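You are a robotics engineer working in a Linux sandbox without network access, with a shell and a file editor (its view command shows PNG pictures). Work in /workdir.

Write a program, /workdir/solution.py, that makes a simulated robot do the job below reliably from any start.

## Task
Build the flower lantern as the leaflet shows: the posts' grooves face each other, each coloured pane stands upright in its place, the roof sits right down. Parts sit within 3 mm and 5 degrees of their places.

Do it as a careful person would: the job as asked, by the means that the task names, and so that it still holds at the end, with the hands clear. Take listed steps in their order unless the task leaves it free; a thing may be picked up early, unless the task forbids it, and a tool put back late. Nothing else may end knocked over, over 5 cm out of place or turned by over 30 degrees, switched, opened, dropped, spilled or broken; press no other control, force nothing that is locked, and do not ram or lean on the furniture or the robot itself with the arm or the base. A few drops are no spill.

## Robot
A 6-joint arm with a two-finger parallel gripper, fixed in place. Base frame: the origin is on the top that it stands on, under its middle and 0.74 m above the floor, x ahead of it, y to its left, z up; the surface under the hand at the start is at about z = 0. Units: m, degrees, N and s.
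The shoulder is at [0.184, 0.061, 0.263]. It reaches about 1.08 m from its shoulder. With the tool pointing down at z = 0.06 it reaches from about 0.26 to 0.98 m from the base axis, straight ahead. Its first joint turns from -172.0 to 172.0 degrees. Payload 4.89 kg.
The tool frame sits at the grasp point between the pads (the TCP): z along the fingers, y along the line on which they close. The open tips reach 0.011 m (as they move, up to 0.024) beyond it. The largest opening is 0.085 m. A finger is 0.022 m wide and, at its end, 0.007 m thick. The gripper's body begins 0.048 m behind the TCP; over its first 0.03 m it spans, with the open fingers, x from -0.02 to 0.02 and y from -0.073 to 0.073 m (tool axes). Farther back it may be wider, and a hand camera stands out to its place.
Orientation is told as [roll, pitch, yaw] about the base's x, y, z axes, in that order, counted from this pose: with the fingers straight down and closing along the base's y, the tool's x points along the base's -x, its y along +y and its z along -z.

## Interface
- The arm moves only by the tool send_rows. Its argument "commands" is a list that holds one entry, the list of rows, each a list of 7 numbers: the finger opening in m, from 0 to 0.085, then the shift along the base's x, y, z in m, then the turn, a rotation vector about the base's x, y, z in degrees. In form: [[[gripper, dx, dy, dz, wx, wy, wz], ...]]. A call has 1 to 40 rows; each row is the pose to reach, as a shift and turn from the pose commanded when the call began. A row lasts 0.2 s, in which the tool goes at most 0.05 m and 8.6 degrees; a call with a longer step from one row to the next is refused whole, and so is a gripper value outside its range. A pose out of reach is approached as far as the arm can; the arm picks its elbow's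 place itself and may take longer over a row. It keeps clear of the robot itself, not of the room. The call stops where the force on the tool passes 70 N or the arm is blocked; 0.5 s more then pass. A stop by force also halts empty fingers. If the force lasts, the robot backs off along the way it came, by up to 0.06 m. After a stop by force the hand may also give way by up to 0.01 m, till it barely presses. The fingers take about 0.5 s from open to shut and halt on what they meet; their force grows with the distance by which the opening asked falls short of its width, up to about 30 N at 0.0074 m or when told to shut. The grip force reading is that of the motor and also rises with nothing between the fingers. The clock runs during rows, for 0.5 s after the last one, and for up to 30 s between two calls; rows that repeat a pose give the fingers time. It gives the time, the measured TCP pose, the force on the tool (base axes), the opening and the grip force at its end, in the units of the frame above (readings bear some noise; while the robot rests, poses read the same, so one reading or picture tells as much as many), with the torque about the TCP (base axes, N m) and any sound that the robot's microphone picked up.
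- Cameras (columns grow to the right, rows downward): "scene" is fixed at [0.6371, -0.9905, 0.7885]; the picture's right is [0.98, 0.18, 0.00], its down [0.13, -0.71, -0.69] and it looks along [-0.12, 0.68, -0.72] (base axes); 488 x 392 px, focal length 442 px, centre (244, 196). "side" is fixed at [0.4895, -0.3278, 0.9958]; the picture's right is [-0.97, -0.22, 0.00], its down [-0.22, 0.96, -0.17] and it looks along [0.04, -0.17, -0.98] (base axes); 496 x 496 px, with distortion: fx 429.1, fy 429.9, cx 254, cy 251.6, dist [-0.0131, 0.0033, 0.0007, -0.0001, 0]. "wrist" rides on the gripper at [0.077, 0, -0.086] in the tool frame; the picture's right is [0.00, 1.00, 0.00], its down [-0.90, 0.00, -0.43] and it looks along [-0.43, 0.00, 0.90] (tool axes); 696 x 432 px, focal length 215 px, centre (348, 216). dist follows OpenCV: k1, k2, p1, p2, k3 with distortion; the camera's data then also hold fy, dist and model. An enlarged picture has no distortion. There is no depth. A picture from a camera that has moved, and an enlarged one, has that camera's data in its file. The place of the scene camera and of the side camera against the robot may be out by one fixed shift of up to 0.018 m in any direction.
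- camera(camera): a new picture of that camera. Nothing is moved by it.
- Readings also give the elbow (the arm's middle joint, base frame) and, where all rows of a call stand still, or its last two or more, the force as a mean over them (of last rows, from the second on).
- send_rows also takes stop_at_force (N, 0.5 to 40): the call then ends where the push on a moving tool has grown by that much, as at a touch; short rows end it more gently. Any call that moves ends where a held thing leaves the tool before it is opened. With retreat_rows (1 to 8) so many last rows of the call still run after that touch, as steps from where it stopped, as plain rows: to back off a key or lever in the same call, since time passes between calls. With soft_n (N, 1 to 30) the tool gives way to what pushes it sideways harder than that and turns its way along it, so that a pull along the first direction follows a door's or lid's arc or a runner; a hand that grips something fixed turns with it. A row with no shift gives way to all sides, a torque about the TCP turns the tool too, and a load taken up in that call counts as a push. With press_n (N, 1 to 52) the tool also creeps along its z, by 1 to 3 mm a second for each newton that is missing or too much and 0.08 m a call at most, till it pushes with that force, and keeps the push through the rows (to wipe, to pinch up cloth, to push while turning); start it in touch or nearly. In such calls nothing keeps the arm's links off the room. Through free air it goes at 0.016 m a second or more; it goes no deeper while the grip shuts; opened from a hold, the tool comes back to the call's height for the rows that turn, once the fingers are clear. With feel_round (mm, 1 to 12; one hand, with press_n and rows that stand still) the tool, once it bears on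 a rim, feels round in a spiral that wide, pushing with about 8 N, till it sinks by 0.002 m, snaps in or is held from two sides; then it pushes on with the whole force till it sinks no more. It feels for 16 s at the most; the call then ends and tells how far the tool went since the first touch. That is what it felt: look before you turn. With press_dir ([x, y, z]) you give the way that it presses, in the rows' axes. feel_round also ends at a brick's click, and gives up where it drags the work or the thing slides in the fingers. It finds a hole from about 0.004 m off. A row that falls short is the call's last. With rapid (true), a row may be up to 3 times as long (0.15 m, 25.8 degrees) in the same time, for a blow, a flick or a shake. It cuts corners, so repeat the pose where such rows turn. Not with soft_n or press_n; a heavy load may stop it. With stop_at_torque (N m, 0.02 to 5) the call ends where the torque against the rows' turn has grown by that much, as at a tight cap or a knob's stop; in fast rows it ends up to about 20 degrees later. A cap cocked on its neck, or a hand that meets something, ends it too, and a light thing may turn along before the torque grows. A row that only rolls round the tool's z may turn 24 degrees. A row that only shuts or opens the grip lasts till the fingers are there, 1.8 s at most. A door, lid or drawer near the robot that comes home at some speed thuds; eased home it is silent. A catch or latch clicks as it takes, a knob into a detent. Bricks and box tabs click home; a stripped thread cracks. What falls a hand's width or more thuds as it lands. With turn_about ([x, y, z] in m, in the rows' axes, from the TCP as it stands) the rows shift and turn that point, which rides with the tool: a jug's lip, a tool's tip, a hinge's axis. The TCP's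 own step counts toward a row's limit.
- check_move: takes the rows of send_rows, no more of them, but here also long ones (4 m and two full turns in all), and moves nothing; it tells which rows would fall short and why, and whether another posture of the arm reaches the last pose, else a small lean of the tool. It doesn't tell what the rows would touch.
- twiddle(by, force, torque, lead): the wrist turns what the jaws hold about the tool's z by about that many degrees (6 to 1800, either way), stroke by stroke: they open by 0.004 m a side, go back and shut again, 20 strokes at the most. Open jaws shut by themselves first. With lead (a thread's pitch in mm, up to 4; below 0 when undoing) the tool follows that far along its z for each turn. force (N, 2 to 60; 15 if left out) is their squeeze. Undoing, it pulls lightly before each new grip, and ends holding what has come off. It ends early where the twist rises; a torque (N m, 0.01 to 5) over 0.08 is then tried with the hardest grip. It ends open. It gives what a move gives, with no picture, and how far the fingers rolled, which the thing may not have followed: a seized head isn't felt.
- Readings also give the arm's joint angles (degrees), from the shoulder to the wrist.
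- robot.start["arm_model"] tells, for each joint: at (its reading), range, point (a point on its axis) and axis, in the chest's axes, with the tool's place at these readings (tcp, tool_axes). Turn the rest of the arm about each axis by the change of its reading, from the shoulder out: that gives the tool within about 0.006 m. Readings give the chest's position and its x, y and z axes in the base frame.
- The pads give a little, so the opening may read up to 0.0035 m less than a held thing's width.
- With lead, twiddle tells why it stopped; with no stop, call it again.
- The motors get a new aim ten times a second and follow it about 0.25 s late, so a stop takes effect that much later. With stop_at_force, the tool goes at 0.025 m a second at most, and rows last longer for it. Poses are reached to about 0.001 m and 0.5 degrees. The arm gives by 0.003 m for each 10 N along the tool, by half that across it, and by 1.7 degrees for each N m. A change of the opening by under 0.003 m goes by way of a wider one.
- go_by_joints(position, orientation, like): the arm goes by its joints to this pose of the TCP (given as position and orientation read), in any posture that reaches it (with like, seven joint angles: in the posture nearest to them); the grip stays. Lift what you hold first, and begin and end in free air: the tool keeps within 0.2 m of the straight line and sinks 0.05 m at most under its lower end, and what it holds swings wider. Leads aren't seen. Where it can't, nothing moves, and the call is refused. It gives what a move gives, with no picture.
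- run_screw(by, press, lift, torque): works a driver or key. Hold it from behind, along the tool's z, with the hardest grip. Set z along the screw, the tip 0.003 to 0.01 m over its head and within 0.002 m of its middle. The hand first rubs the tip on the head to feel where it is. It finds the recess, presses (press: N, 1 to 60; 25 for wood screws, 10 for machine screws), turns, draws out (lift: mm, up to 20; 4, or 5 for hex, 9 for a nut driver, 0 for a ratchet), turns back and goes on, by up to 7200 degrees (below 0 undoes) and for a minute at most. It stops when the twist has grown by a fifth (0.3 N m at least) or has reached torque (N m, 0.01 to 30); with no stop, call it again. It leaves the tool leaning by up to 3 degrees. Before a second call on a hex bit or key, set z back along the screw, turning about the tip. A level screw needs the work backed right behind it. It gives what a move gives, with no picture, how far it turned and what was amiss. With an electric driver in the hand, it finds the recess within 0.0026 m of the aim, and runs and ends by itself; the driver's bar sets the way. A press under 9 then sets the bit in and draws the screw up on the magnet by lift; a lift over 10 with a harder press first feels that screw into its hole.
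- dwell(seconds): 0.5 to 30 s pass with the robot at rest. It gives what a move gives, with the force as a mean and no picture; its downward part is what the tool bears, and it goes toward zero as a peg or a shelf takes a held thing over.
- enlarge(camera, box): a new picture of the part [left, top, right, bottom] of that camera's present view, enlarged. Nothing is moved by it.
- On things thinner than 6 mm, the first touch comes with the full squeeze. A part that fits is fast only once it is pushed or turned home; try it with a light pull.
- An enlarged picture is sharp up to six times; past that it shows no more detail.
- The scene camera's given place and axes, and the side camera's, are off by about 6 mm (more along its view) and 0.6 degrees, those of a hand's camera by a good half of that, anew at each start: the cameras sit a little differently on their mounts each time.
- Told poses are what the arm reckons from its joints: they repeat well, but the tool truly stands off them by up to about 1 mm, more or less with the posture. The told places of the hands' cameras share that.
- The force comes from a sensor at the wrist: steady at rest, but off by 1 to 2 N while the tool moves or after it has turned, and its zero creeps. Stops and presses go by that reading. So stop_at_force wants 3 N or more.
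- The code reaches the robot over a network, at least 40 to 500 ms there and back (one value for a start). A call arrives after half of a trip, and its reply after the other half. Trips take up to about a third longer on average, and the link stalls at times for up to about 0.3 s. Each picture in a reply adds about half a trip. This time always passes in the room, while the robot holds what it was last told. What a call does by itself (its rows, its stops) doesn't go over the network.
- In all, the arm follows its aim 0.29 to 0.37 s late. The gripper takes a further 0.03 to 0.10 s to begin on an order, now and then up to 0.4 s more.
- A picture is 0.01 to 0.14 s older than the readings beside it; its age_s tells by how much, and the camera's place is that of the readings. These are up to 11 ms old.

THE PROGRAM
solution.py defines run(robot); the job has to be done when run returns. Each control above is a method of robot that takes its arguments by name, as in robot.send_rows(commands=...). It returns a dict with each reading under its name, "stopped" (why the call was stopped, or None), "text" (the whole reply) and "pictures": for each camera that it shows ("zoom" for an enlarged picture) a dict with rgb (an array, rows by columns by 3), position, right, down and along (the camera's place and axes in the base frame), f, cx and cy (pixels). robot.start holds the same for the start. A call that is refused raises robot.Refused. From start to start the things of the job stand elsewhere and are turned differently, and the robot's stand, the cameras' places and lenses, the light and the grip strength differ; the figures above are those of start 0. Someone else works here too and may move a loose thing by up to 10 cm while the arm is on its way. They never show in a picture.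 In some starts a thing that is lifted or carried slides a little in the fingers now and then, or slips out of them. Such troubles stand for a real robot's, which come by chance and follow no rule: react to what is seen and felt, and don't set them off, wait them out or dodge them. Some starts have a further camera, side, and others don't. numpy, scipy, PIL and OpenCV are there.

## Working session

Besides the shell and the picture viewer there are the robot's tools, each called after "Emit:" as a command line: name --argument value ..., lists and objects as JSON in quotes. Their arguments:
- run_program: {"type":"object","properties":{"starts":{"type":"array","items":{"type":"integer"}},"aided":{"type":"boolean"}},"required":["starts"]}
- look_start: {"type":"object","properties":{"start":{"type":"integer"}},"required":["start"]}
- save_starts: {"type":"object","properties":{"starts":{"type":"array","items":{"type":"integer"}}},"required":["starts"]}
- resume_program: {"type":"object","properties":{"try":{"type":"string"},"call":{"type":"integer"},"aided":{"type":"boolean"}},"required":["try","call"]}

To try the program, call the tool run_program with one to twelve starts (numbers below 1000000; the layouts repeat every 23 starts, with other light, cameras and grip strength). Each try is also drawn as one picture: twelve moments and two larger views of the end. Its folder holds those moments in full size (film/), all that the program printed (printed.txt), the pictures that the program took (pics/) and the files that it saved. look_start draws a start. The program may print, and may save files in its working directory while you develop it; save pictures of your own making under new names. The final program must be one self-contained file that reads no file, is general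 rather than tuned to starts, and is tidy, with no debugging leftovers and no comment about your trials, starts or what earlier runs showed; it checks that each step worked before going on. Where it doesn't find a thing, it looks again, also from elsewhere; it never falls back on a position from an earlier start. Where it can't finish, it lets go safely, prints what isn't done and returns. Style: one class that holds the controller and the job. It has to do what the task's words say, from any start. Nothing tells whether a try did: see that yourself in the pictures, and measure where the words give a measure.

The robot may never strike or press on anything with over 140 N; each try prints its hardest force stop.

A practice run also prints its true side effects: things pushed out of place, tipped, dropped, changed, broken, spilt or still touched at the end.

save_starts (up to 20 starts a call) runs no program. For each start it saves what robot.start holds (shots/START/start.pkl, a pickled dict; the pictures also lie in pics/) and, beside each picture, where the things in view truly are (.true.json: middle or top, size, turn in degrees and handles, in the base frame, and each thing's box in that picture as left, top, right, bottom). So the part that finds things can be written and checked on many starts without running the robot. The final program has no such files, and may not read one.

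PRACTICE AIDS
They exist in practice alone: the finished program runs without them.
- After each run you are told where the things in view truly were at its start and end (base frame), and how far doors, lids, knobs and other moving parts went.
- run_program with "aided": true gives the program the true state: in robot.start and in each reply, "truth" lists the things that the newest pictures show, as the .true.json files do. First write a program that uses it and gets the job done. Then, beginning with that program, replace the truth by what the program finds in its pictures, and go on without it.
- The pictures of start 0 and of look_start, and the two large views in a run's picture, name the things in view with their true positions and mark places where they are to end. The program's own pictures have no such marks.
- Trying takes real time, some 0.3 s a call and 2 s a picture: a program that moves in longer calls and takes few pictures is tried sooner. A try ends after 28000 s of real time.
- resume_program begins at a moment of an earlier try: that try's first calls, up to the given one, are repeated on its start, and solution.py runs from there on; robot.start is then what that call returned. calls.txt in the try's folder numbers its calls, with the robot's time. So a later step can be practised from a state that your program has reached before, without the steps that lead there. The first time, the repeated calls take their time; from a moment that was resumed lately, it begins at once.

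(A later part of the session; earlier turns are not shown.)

View /tmp/a.png

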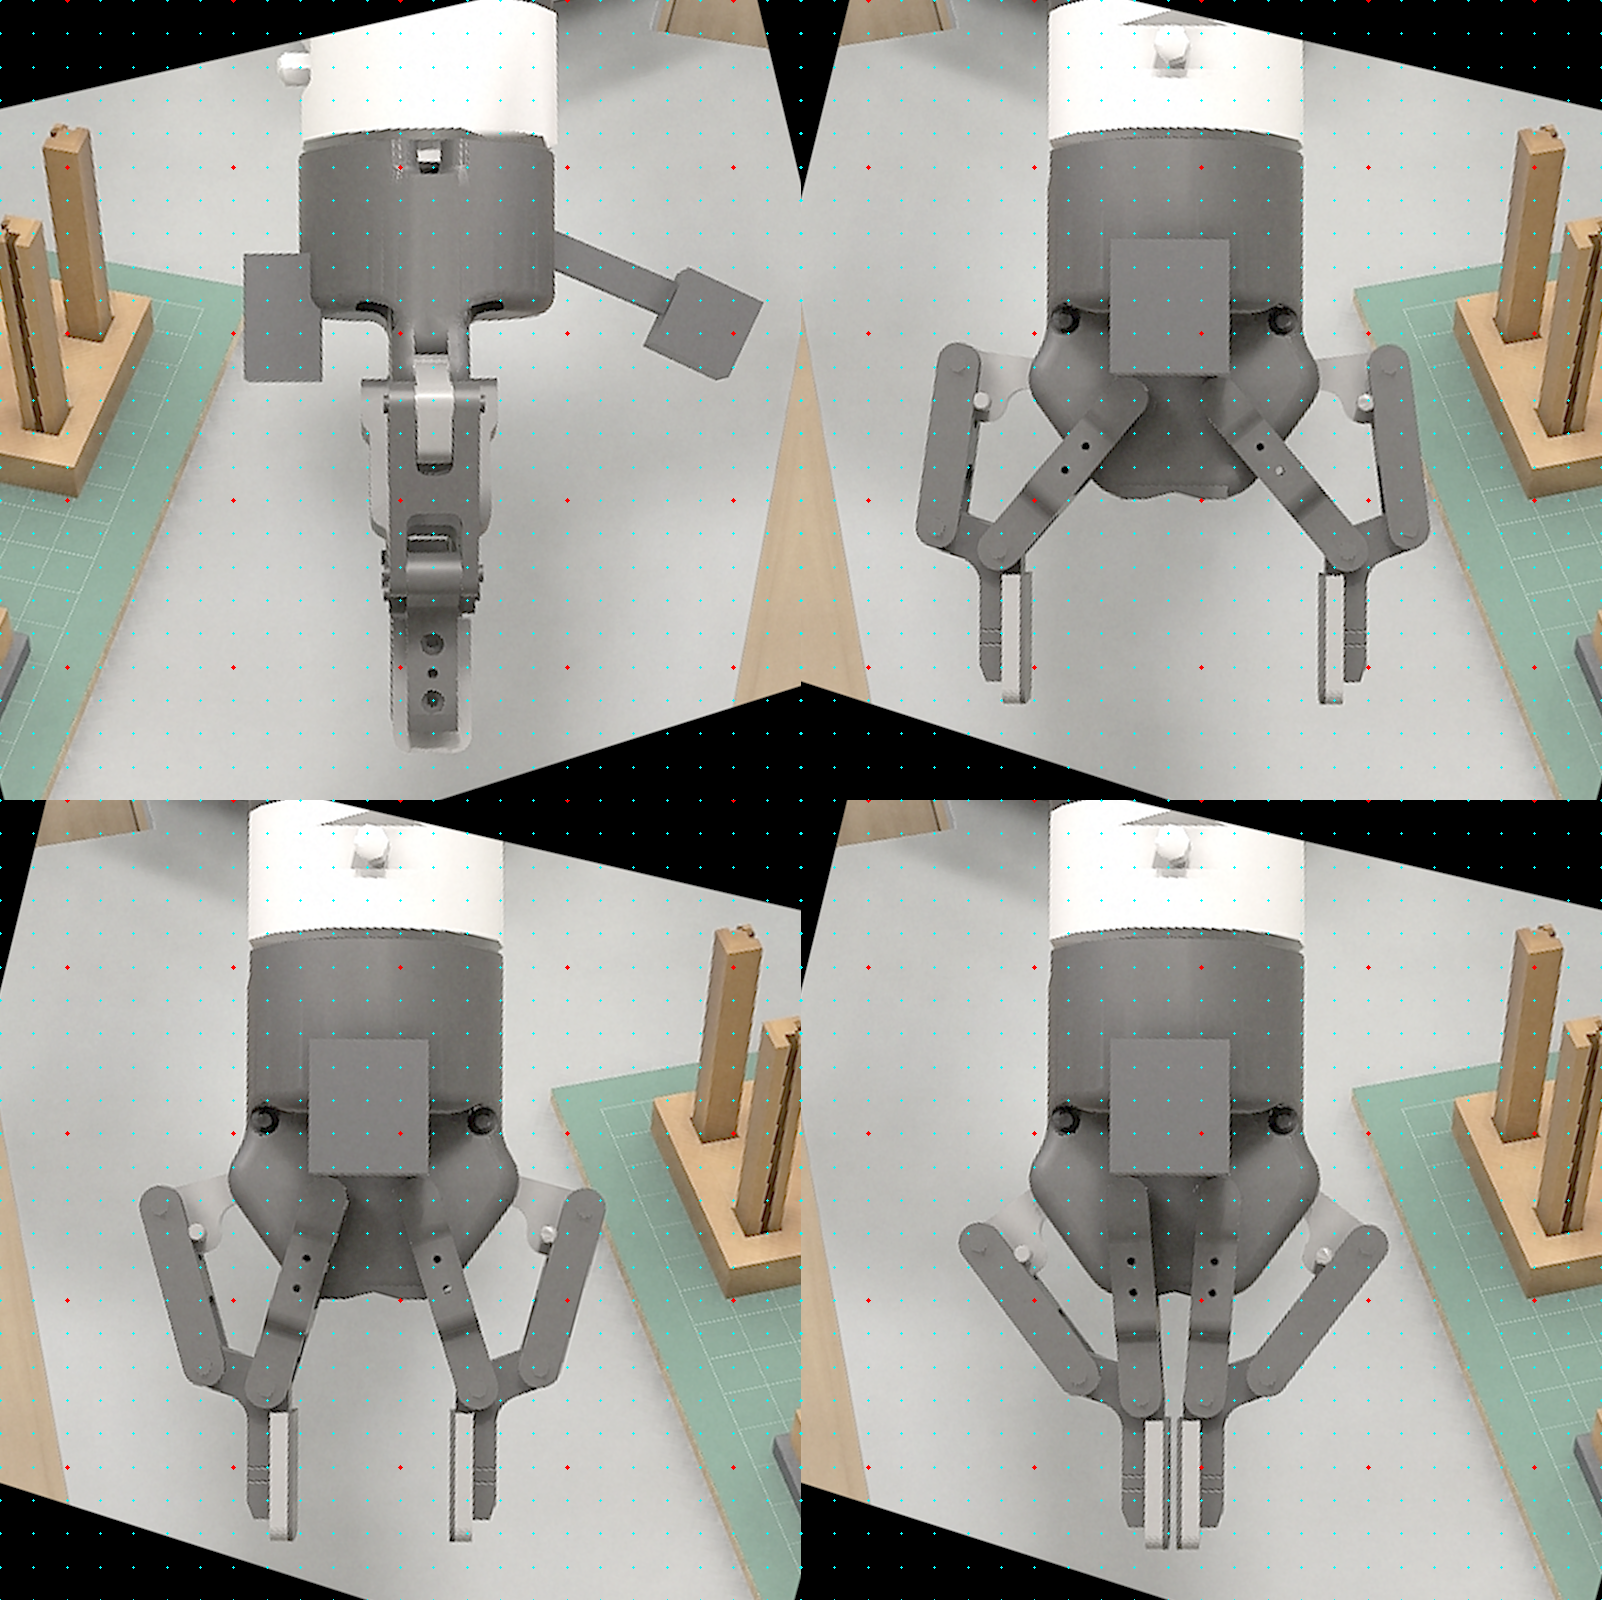

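```bash
cd /workdir && ls && cat dev/core.py && cat dev/meas.py && ls dev runs shots | head -100
```

```text
dev
mont.py
pics
runs
shots
solution.py
start0
import numpy as np, pickle, time
from scipy.spatial.transform import Rotation as Rot
DOWN=np.diag([-1.,1.,-1.])
def rz(a): return Rot.from_euler('z',a,degrees=True).as_matrix()
def tool(yaw,pitch=0,roll=0): return Rot.from_euler('xyz',[roll,pitch,yaw],degrees=True).as_matrix()@DOWN
class Arm:
    def __init__(s,robot):
        s.r=robot; s.take(robot.start); s.cp=s.p.copy(); s.cR=s.R.copy(); s.g=0.085; s.log=[]
    def take(s,r):
        s.last=r
        s.p=np.array(r['position']); s.R=Rot.from_euler('xyz',r['orientation'],degrees=True).as_matrix()@DOWN
        s.f=np.array(r['ft_force']); s.w=r['gripper_width']
    def go(s,p=None,R=None,g=None,v=0.04,w=8,hold=0,say=True,**kw):
        p=s.cp if p is None else np.array(p,float); R=s.cR if R is None else R
        if g is not None: s.g=g
        d=p-s.cp; rv=Rot.from_matrix(R@s.cR.T).as_rotvec(degrees=True)
        n=int(max(1,np.ceil(np.linalg.norm(d)/v),np.ceil(np.linalg.norm(rv)/w)))
        rows=[[s.g,*(d*k/n),*(rv*k/n)] for k in list(range(1,n+1))+[n]*hold]
        t=time.time()
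        r=s.r.send_rows(commands=[[[float(x) for x in q] for q in rows]],**kw)
        s.take(r)
        s.cp,s.cR=p.copy(),R
        if say: print('go',p.round(4),'err mm',((s.p-p)*1e3).round(1),Rot.from_matrix(s.R@R.T).as_rotvec(degrees=True).round(2),'F',s.f,'T',r['ft_torque'],'w',s.w,r['grasp_force'],r['stopped'],list(r.get('pictures',{})),'t',r['time'],round(time.time()-t,1),r.get('sound',''))
        if r['stopped']:
            print(r['text']); s.cp=s.p.copy()
        return r
    def zoom(s,P,half,tag=''):
        C=s.p+s.R@[.077,0,-.086]
        A=np.array([[0,1,0],[-.9023,0,-.4312],[-.4312,0,.9023]])@s.R.T
        q=A@(np.array(P)-C); u,v=348+215.2*q[0]/q[2],216+215.2*q[1]/q[2]
        h=max(36,215.2*half/q[2]); w=h*696/432
        u=np.clip(u,w,696-w);v=np.clip(v,h,432-h)
        t=time.time()
        r=s.r.enlarge(camera='wrist',box=[int(u-w),int(v-h),int(u+w),int(v+h)])
        print('zoom',tag,r['text'],round(time.time()-t,1))
        s.log.append((tag,s.p.copy(),s.R.copy(),s.w,dict(r['pictures']['zoom'])))
        return r
    def cam(s,tag='',c='wrist'):
        t=time.time()
        r=s.r.camera(camera=c); print('cam',tag,round(time.time()-t,1))
        s.log.append((tag,s.p.copy(),s.R.copy(),s.w,dict(r['pictures'][c]))); return r
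    def save(s): pickle.dump(s.log,open('log.pkl','wb'))
import numpy as np, pickle, cv2
from scipy.spatial.transform import Rotation as Rot
from scipy.optimize import least_squares
np.set_printoptions(precision=4,suppress=True,linewidth=200)
def rz(a): return Rot.from_euler('z',a,degrees=True).as_matrix()
def cam(p,m):
    A=np.array([p['right'],p['down'],p['along']]); U,_,V=np.linalg.svd(A); A=U@V
    return p['position']+A.T@m[:3], Rot.from_rotvec(m[3:6]).as_matrix()@A
def proj(p,m,P):
    C,A=cam(p,m); q=(P-C)@A.T
    return q[...,:2]/q[...,2:]*p['f']+[p['cx']-.5,p['cy']-.5]
def seg(a,b,n):
    a,b=np.array(a,float),np.array(b,float); t=(np.arange(n)+.5)/n
    return np.c_[a+t[:,None]*(b-a),np.tile((b-a)/np.linalg.norm(b-a),(n,1))]
def circ(r,z,n):
    t=np.arange(n)*2*np.pi/n
    return np.c_[r*np.cos(t),r*np.sin(t),z+0*t,-np.sin(t),np.cos(t),0*t]
def rect(hx,hy,z,n,c=(0,0)):
    k=[(c[0]+sx*hx,c[1]+sy*hy,z) for sx,sy in((1,1),(-1,1),(-1,-1),(1,-1))]
    return np.vstack([seg(k[i],k[(i+1)%4],n) for i in range(4)])
def search(p,m,E,L):
    uv=proj(p,m,E[:,:3]); t=proj(p,m,E[:,:3]+1e-4*E[:,3:])-uv; t/=np.linalg.norm(t,axis=1)[:,None]; n=t[:,::-1]*[1,-1]
    im=cv2.GaussianBlur(p['rgb'].astype(np.float32),(0,0),.7)
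    s=np.arange(-L-1,L+1.01,.5)
    G=uv[:,None,None]+s[None,:,None,None]*n[:,None,None]+np.arange(-2,3)[None,None,:,None]*t[:,None,None]
    G=G.astype(np.float32).reshape(len(E),-1,2)
    v=cv2.remap(im,G[...,0],G[...,1],cv2.INTER_LINEAR,borderMode=cv2.BORDER_REPLICATE).reshape(len(E),len(s),5,3).mean(2)
    d=np.linalg.norm(v[:,2:]-v[:,:-2],axis=2); s=s[1:-1]
    k=d[:,1:-1].argmax(1)+1; i=np.arange(len(E)); a,b,c=d[i,k-1],d[i,k],d[i,k+1]
    off=s[k]+.5*np.clip(.5*(a-c)/np.minimum(a-2*b+c,-1e-6),-1,1)
    h,w=im.shape[:2]
    ok=(b>5)&(uv[:,0]>3)&(uv[:,1]>3)&(uv[:,0]<w-4)&(uv[:,1]<h-4)
    return uv+off[:,None]*n,n,ok
def ortho(p,m,O,R,hx,hy,res):
    xs=np.arange(-hx,hx+1e-9,res);ys=np.arange(hy,-hy-1e-9,-res);X,Y=np.meshgrid(xs,ys)
    P=O+X[...,None]*R[:,0]+Y[...,None]*R[:,1]; uv=proj(p,m,P).astype(np.float32)
    return cv2.remap(p['rgb'],uv[...,0],uv[...,1],cv2.INTER_CUBIC)
def grid(im,hx,hy,res,step):
    im=im.copy()
    for x in np.arange(-int(hx/step),int(hx/step)+1)*step:
        for y in np.arange(-int(hy/step),int(hy/step)+1)*step:
            big=round(x/step)%5==0 and round(y/step)%5==0
            cv2.circle(im,(int(round((x+hx)/res)),int(round((hy-y)/res))),2 if big else 1,(255,0,0) if big else (0,255,255),-1)
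    return im
dev:
core.py
meas.py

runs:
003_start2
004_start2
005_start0
006_start0
007_start101
007_start102
007_start103
007_start104
007_start105
007_start106
007_start108
007_start109
007_start110
007_start111
007_start112
007_start113
008_start0

shots:
0
1
10
107
11
12
121
13
130
14
144
15
153
16
167
17
176
18
19
190
199
2
20
21
213
22
222
236
245
29
3
38
4
5
52
6
61
7
75
8
84
9
98
```

View /workdir/start0/pics/000_scene.png

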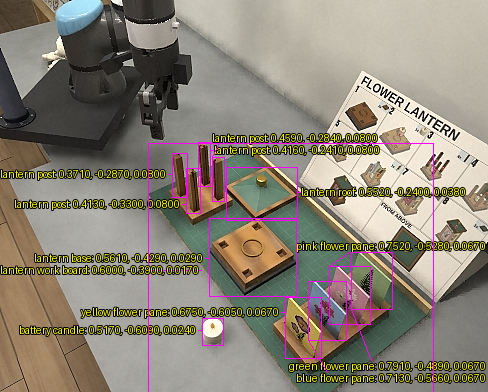

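```bash
cd /workdir && cat mont.py && python -c "
import pickle,cv2,numpy as np
L=pickle.load(open('runs/007_start101/log.pkl','rb'))
for i,e in enumerate(L):
    print(i,e[0],(e[1], e[4]['f']) if len(e)>3 else '')
print(L[-1][-1] if len(L[-1])>3 else '')
for e in L:
    if len(e)>3: print(e[5]); break
ims=[]
for s in (101,102,103,104,105,106):
    L=pickle.load(open(f'runs/007_start{s}/log.pkl','rb'))
    ims+= [e[4]['rgb'] for e in L if e[0]=='overview']
M=np.vstack([np.hstack(ims[i:i+2]) for i in (0,2,4)])
cv2.imwrite('/tmp/a.png',M[...,::-1])
"; cat shots/0/pics/*scene.true.json | head -50
```

```text
import sys
from PIL import Image, ImageDraw
def mont(files,out,cols=4,scale=1.0):
    ims=[Image.open(f).convert('RGB') for f in files]
    ims=[i.resize((int(i.width*scale),int(i.height*scale)),Image.LANCZOS) for i in ims]
    w=max(i.width for i in ims);h=max(i.height for i in ims)
    rows=(len(ims)+cols-1)//cols
    W=Image.new('RGB',(cols*w,rows*h))
    for k,(i,f) in enumerate(zip(ims,files)):
        ImageDraw.Draw(i).text((3,3),'/'.join(f.split('/')[-3:]),fill=(255,0,0))
        W.paste(i,((k%cols)*w,(k//cols)*h))
    W.save(out)
if __name__=='__main__':
    mont(sys.argv[4:],sys.argv[1],int(sys.argv[2]),float(sys.argv[3]))
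0 trace 
1 overview (array([ 0.4414, -0.5489,  0.4403]), 215.2)
2 base (array([ 0.5116, -0.4777,  0.1997]), 607.6)
3 base (array([ 0.5366, -0.4535,  0.1248]), 398.3)
4 base (array([ 0.5372, -0.5447,  0.1252]), 397.3)
5 base (array([ 0.4446, -0.5451,  0.1804]), 525.5)
6 cal 
7 fingers (array([ 0.4911, -0.4984,  0.2498]), 215.2)
8 candle (array([ 0.6298, -0.4858,  0.2086]), 948.0)
9 candle (array([ 0.63  , -0.4864,  0.1087]), 936.1)
10 candleheld (array([ 0.6298, -0.4855,  0.2094]), 596.7)
11 candleover (array([ 0.4908, -0.4982,  0.1001]), 596.7)
12 candlein (array([ 0.4911, -0.4982,  0.2262]), 832.1)
13 posts (array([ 0.3886, -0.3957,  0.2097]), 507.7)
14 postheld (array([ 0.5521, -0.4984,  0.1901]), 584.7)
15 postin (array([ 0.552 , -0.4978,  0.21  ]), 720.7)
16 postheld (array([ 0.4912, -0.559 ,  0.1896]), 587.4)
17 postin (array([ 0.4917, -0.5584,  0.2102]), 723.6)
18 postheld (array([ 0.4915, -0.4368,  0.1899]), 587.4)
19 postin (array([ 0.4909, -0.4362,  0.2102]), 720.7)
20 postheld (array([ 0.43  , -0.4974,  0.1893]), 587.4)
21 postin (array([ 0.4307, -0.4976,  0.2095]), 720.1)
22 posts4 (array([ 0.5341, -0.5397,  0.2101]), 400.5)
23 panes (array([ 0.6648, -0.6139,  0.2096]), 603.7)
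24 paneheld (array([ 0.5219, -0.4665,  0.2902]), 419.5)
25 panein (array([ 0.5219, -0.467 ,  0.2101]), 594.4)
26 paneheld (array([ 0.4609, -0.4667,  0.2898]), 419.5)
27 panein (array([ 0.461 , -0.4673,  0.2096]), 592.0)
28 paneheld (array([ 0.5218, -0.528 ,  0.2901]), 419.5)
29 panein (array([ 0.5218, -0.5278,  0.2099]), 592.0)
30 paneheld (array([ 0.4607, -0.5281,  0.2898]), 419.5)
31 panein (array([ 0.4607, -0.528 ,  0.21  ]), 592.1)
32 over2 (array([ 0.4908, -0.4977,  0.3   ]), 215.2)
33 roofabove (array([ 0.4298, -0.2626,  0.1503]), 556.7)
34 roofheld (array([ 0.4911, -0.4976,  0.2495]), 397.3)
35 roofon (array([ 0.4908, -0.4972,  0.2805]), 594.4)
[{'name': 'lantern post', 'centre': [0.491, -0.56, 0.095], 'size': [0.016, 0.016, 0.135], 'yaw': 45.0, 'tilt': 0, 'foot_top_z': [0.027, 0.162]}, {'name': 'lantern post', 'centre': [0.43, -0.499, 0.095], 'size': [0.016, 0.016, 0.135], 'yaw': -45.0, 'tilt': 0, 'foot_top_z': [0.027, 0.162]}, {'name': 'lantern post', 'centre': [0.491, -0.438, 0.095], 'size': [0.016, 0.016, 0.135], 'yaw': -135.0, 'tilt': 0, 'foot_top_z': [0.027, 0.162]}, {'name': 'lantern post', 'centre': [0.552, -0.499, 0.095], 'size': [0.016, 0.016, 0.135], 'yaw': 135.0, 'tilt': 0, 'foot_top_z': [0.027, 0.162]}, {'name': 'pink flower pane', 'centre': [0.461, -0.529, 0.098], 'size': [0.078, 0.003, 0.109], 'yaw': -45.0, 'tilt': 0, 'foot_top_z': [0.043, 0.152]}, {'name': 'yellow flower pane', 'centre': [0.522, -0.529, 0.098], 'size': [0.078, 0.003, 0.109], 'yaw': 45.0, 'tilt': 0, 'foot_top_z': [0.043, 0.152]}, {'name': 'green flower pane', 'centre': [0.522, -0.468, 0.098], 'size': [0.078, 0.003, 0.109], 'yaw': -45.0, 'tilt': 0, 'foot_top_z': [0.043, 0.152]}, {'name': 'blue flower pane', 'centre': [0.461, -0.468, 0.098], 'size': [0.078, 0.003, 0.109], 'yaw': 45.0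, 'tilt': 0, 'foot_top_z': [0.043, 0.152]}, {'name': 'battery candle', 'centre': [0.491, -0.498, 0.067], 'size': [0.038, 0.038, 0.047], 'yaw': 41.0, 'tilt': 0, 'foot_top_z': [0.043, 0.09]}, {'name': 'lantern roof', 'centre': [0.491, -0.499, 0.182], 'size': [0.122, 0.122, 0.058], 'yaw': -45.0, 'tilt': 0, 'foot_top_z': [0.153, 0.211]}, {'name': 'lantern base', 'centre': [0.491, -0.499, 0.029], 'size': [0.132, 0.132, 0.039], 'yaw': -45.0, 'tilt': 0, 'foot_top_z': [0.009, 0.048]}, {'name': 'lantern work board', 'centre': [0.53, -0.46, 0.017], 'size': [0.6, 0.3, 0.033], 'yaw': -45.0, 'tilt': 0, 'foot_top_z': [0.0, 0.033]}, {'name': 'lantern leaflet', 'centre': [0.729, -0.259, 0.133], 'size': [0.42, 0.193, 0.265], 'yaw': -44.0, 'tilt': 0, 'foot_top_z': [0.0, 0.265]}]
[{'name': 'lantern post', 'centre': [0.3, -0.358, 0.08], 'size': [0.016, 0.016, 0.135], 'yaw': 45.0, 'tilt': 0, 'foot_top_z': [0.012, 0.147]}, {'name': 'lantern post', 'centre': [0.342, -0.4, 0.08], 'size': [0.016, 0.016, 0.135], 'yaw': -45.0, 'tilt': 0, 'foot_top_z': [0.012, 0.147]}, {'name': 'lantern post', 'centre': [0.346, -0.312, 0.08], 'size': [0.016, 0.016, 0.135], 'yaw': -135.0, 'tilt': 0, 'foot_top_z': [0.012, 0.147]}, {'name': 'lantern post', 'centre': [0.388, -0.354, 0.08], 'size': [0.016, 0.016, 0.135], 'yaw': 135.0, 'tilt': 0, 'foot_top_z': [0.012, 0.147]}, {'name': 'pink flower pane', 'centre': [0.682, -0.598, 0.067], 'size': [0.078, 0.003, 0.109], 'yaw': -45.0, 'tilt': 0, 'foot_top_z': [0.012, 0.121]}, {'name': 'yellow flower pane', 'centre': [0.604, -0.676, 0.067], 'size': [0.078, 0.003, 0.109], 'yaw': -45.0, 'tilt': 0, 'foot_top_z': [0.012, 0.121]}, {'name': 'green flower pane', 'centre': [0.721, -0.559, 0.067], 'size': [0.078, 0.003, 0.109], 'yaw': -45.0, 'tilt': 0, 'foot_top_z': [0.012, 0.121]},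 {'name': 'blue flower pane', 'centre': [0.643, -0.637, 0.067], 'size': [0.078, 0.003, 0.109], 'yaw': -45.0, 'tilt': 0, 'foot_top_z': [0.012, 0.121]}, {'name': 'battery candle', 'centre': [0.63, -0.486, 0.033], 'size': [0.038, 0.038, 0.047], 'yaw': 41.0, 'tilt': 0, 'foot_top_z': [0.009, 0.056]}, {'name': 'lantern roof', 'centre': [0.43, -0.263, 0.038], 'size': [0.122, 0.122, 0.058], 'yaw': -33.0, 'tilt': 0, 'foot_top_z': [0.009, 0.067]}, {'name': 'lantern base', 'centre': [0.491, -0.499, 0.029], 'size': [0.132, 0.132, 0.039], 'yaw': -45.0, 'tilt': 0, 'foot_top_z': [0.009, 0.048]}, {'name': 'lantern work board', 'centre': [0.53, -0.46, 0.017], 'size': [0.6, 0.3, 0.033], 'yaw': -45.0, 'tilt': 0, 'foot_top_z': [0.0, 0.033]}]
{"time_s": 0.0, "things": [{"name": "lantern post", "centre": [0.371, -0.287, 0.08], "size": [0.016, 0.016, 0.135], "yaw": 45.0, "tilt": 0, "foot_top_z": [0.012, 0.147], "box": [172, 153, 187, 197]}, {"name": "lantern post", "centre": [0.413, -0.33, 0.08], "size": [0.016, 0.016, 0.135], "yaw": -45.0, "tilt": 0, "foot_top_z": [0.012, 0.147], "box": [186, 168, 200, 213]}, {"name": "lantern post", "centre": [0.416, -0.241, 0.08], "size": [0.016, 0.016, 0.135], "yaw": -135.0, "tilt": 0, "foot_top_z": [0.012, 0.147], "box": [198, 142, 210, 186]}, {"name": "lantern post", "centre": [0.459, -0.284, 0.08], "size": [0.016, 0.016, 0.135], "yaw": 135.0, "tilt": 0, "foot_top_z": [0.012, 0.147], "box": [212, 157, 224, 201]}, {"name": "pink flower pane", "centre": [0.752, -0.528, 0.067], "size": [0.078, 0.003, 0.109], "yaw": -45.0, "tilt": 0, "foot_top_z": [0.012, 0.121], "box": [329, 266, 370, 324]}, {"name": "yellow flower pane", "centre": [0.675, -0.605, 0.067], "size": [0.078, 0.003, 0.109], "yaw": -45.0, "tilt": 0, "foot_top_z": [0.012, 0.121], "box": [285, 297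, 321, 358]}, {"name": "green flower pane", "centre": [0.791, -0.489, 0.067], "size": [0.078, 0.003, 0.109], "yaw": -45.0, "tilt": 0, "foot_top_z": [0.012, 0.121], "box": [351, 252, 392, 309]}, {"name": "blue flower pane", "centre": [0.713, -0.566, 0.067], "size": [0.078, 0.003, 0.109], "yaw": -45.0, "tilt": 0, "foot_top_z": [0.012, 0.121], "box": [308, 281, 346, 340]}, {"name": "battery candle", "centre": [0.517, -0.609, 0.024], "size": [0.038, 0.038, 0.047], "yaw": 115.0, "tilt": 0, "foot_top_z": [0.0, 0.047], "box": [202, 318, 223, 345]}, {"name": "lantern roof", "centre": [0.552, -0.24, 0.038], "size": [0.122, 0.122, 0.058], "yaw": -45.0, "tilt": 0, "foot_top_z": [0.009, 0.067], "box": [226, 167, 297, 220]}, {"name": "lantern base", "centre": [0.561, -0.429, 0.029], "size": [0.132, 0.132, 0.039], "yaw": -45.0, "tilt": 0, "foot_top_z": [0.009, 0.048], "box": [209, 218, 296, 296]}, {"name": "lantern work board", "centre": [0.6, -0.39, 0.017], "size": [0.6, 0.3, 0.033], "yaw": -45.0, "tilt": 0, "foot_top_z": [0.0, 0.033], "box": [148, 143, 433, 392]}]}
```

View /tmp/a.png

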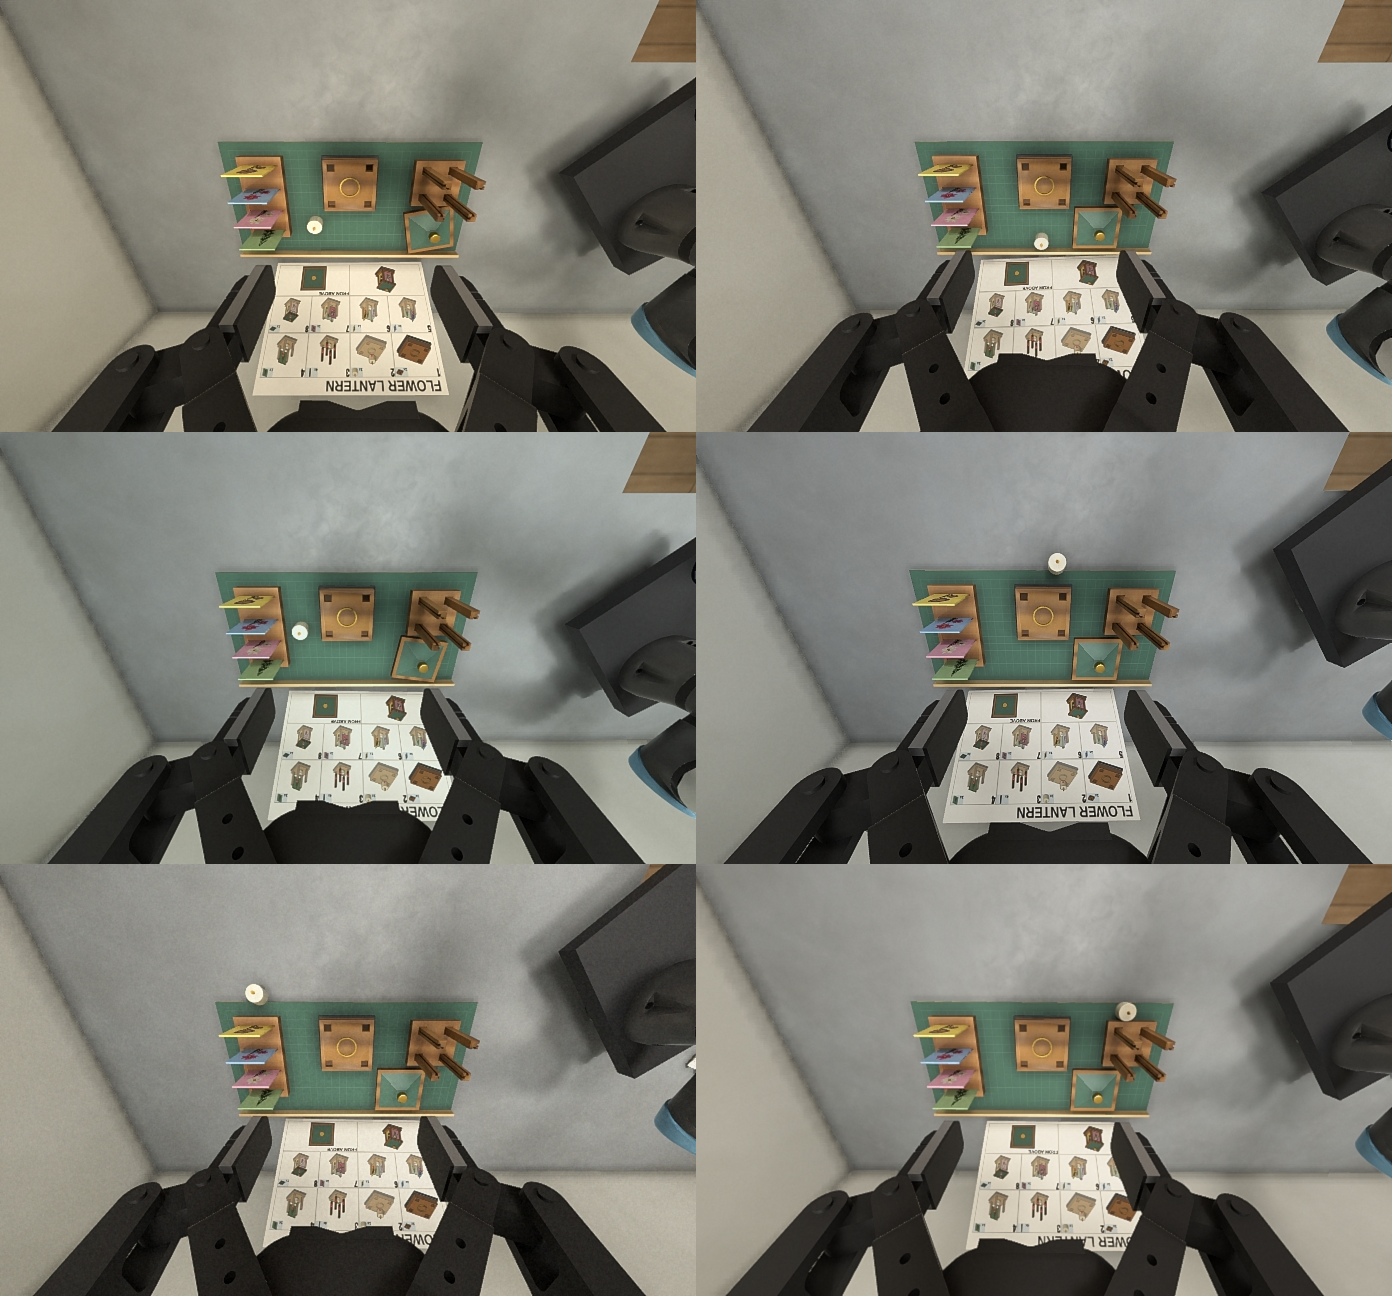

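```bash
cd /workdir && cat > dev/show.py <<'E'
import pickle,cv2,numpy as np,sys
def sheet(ims,out,cols=3,scale=.66):
    ims=[cv2.resize(i,None,fx=scale,fy=scale,interpolation=cv2.INTER_AREA) for i in ims]
    h=max(i.shape[0] for i in ims);w=max(i.shape[1] for i in ims)
    rows=(len(ims)+cols-1)//cols
    M=np.zeros((rows*h,cols*w,3),np.uint8)
    for k,i in enumerate(ims): M[k//cols*h:k//cols*h+i.shape[0],k%cols*w:k%cols*w+i.shape[1]]=i
    cv2.imwrite(out,M[...,::-1])
E
python -c "
import sys;sys.path.insert(0,'dev')
from show import *
L=pickle.load(open('runs/007_start101/log.pkl','rb'))
sheet([L[i][4]['rgb'] for i in (2,4,9,10,13,14,22,23,24,27,33,34)],'/tmp/a.png')
ims=[]
for s in (102,111,104):
    L=pickle.load(open(f'runs/007_start{s}/log.pkl','rb'))
    ims+= [e[4]['rgb'] for e in L if e[0]=='over2']
sheet(ims,'/tmp/b.png',2,1)
"
```

```text
(no output)
```

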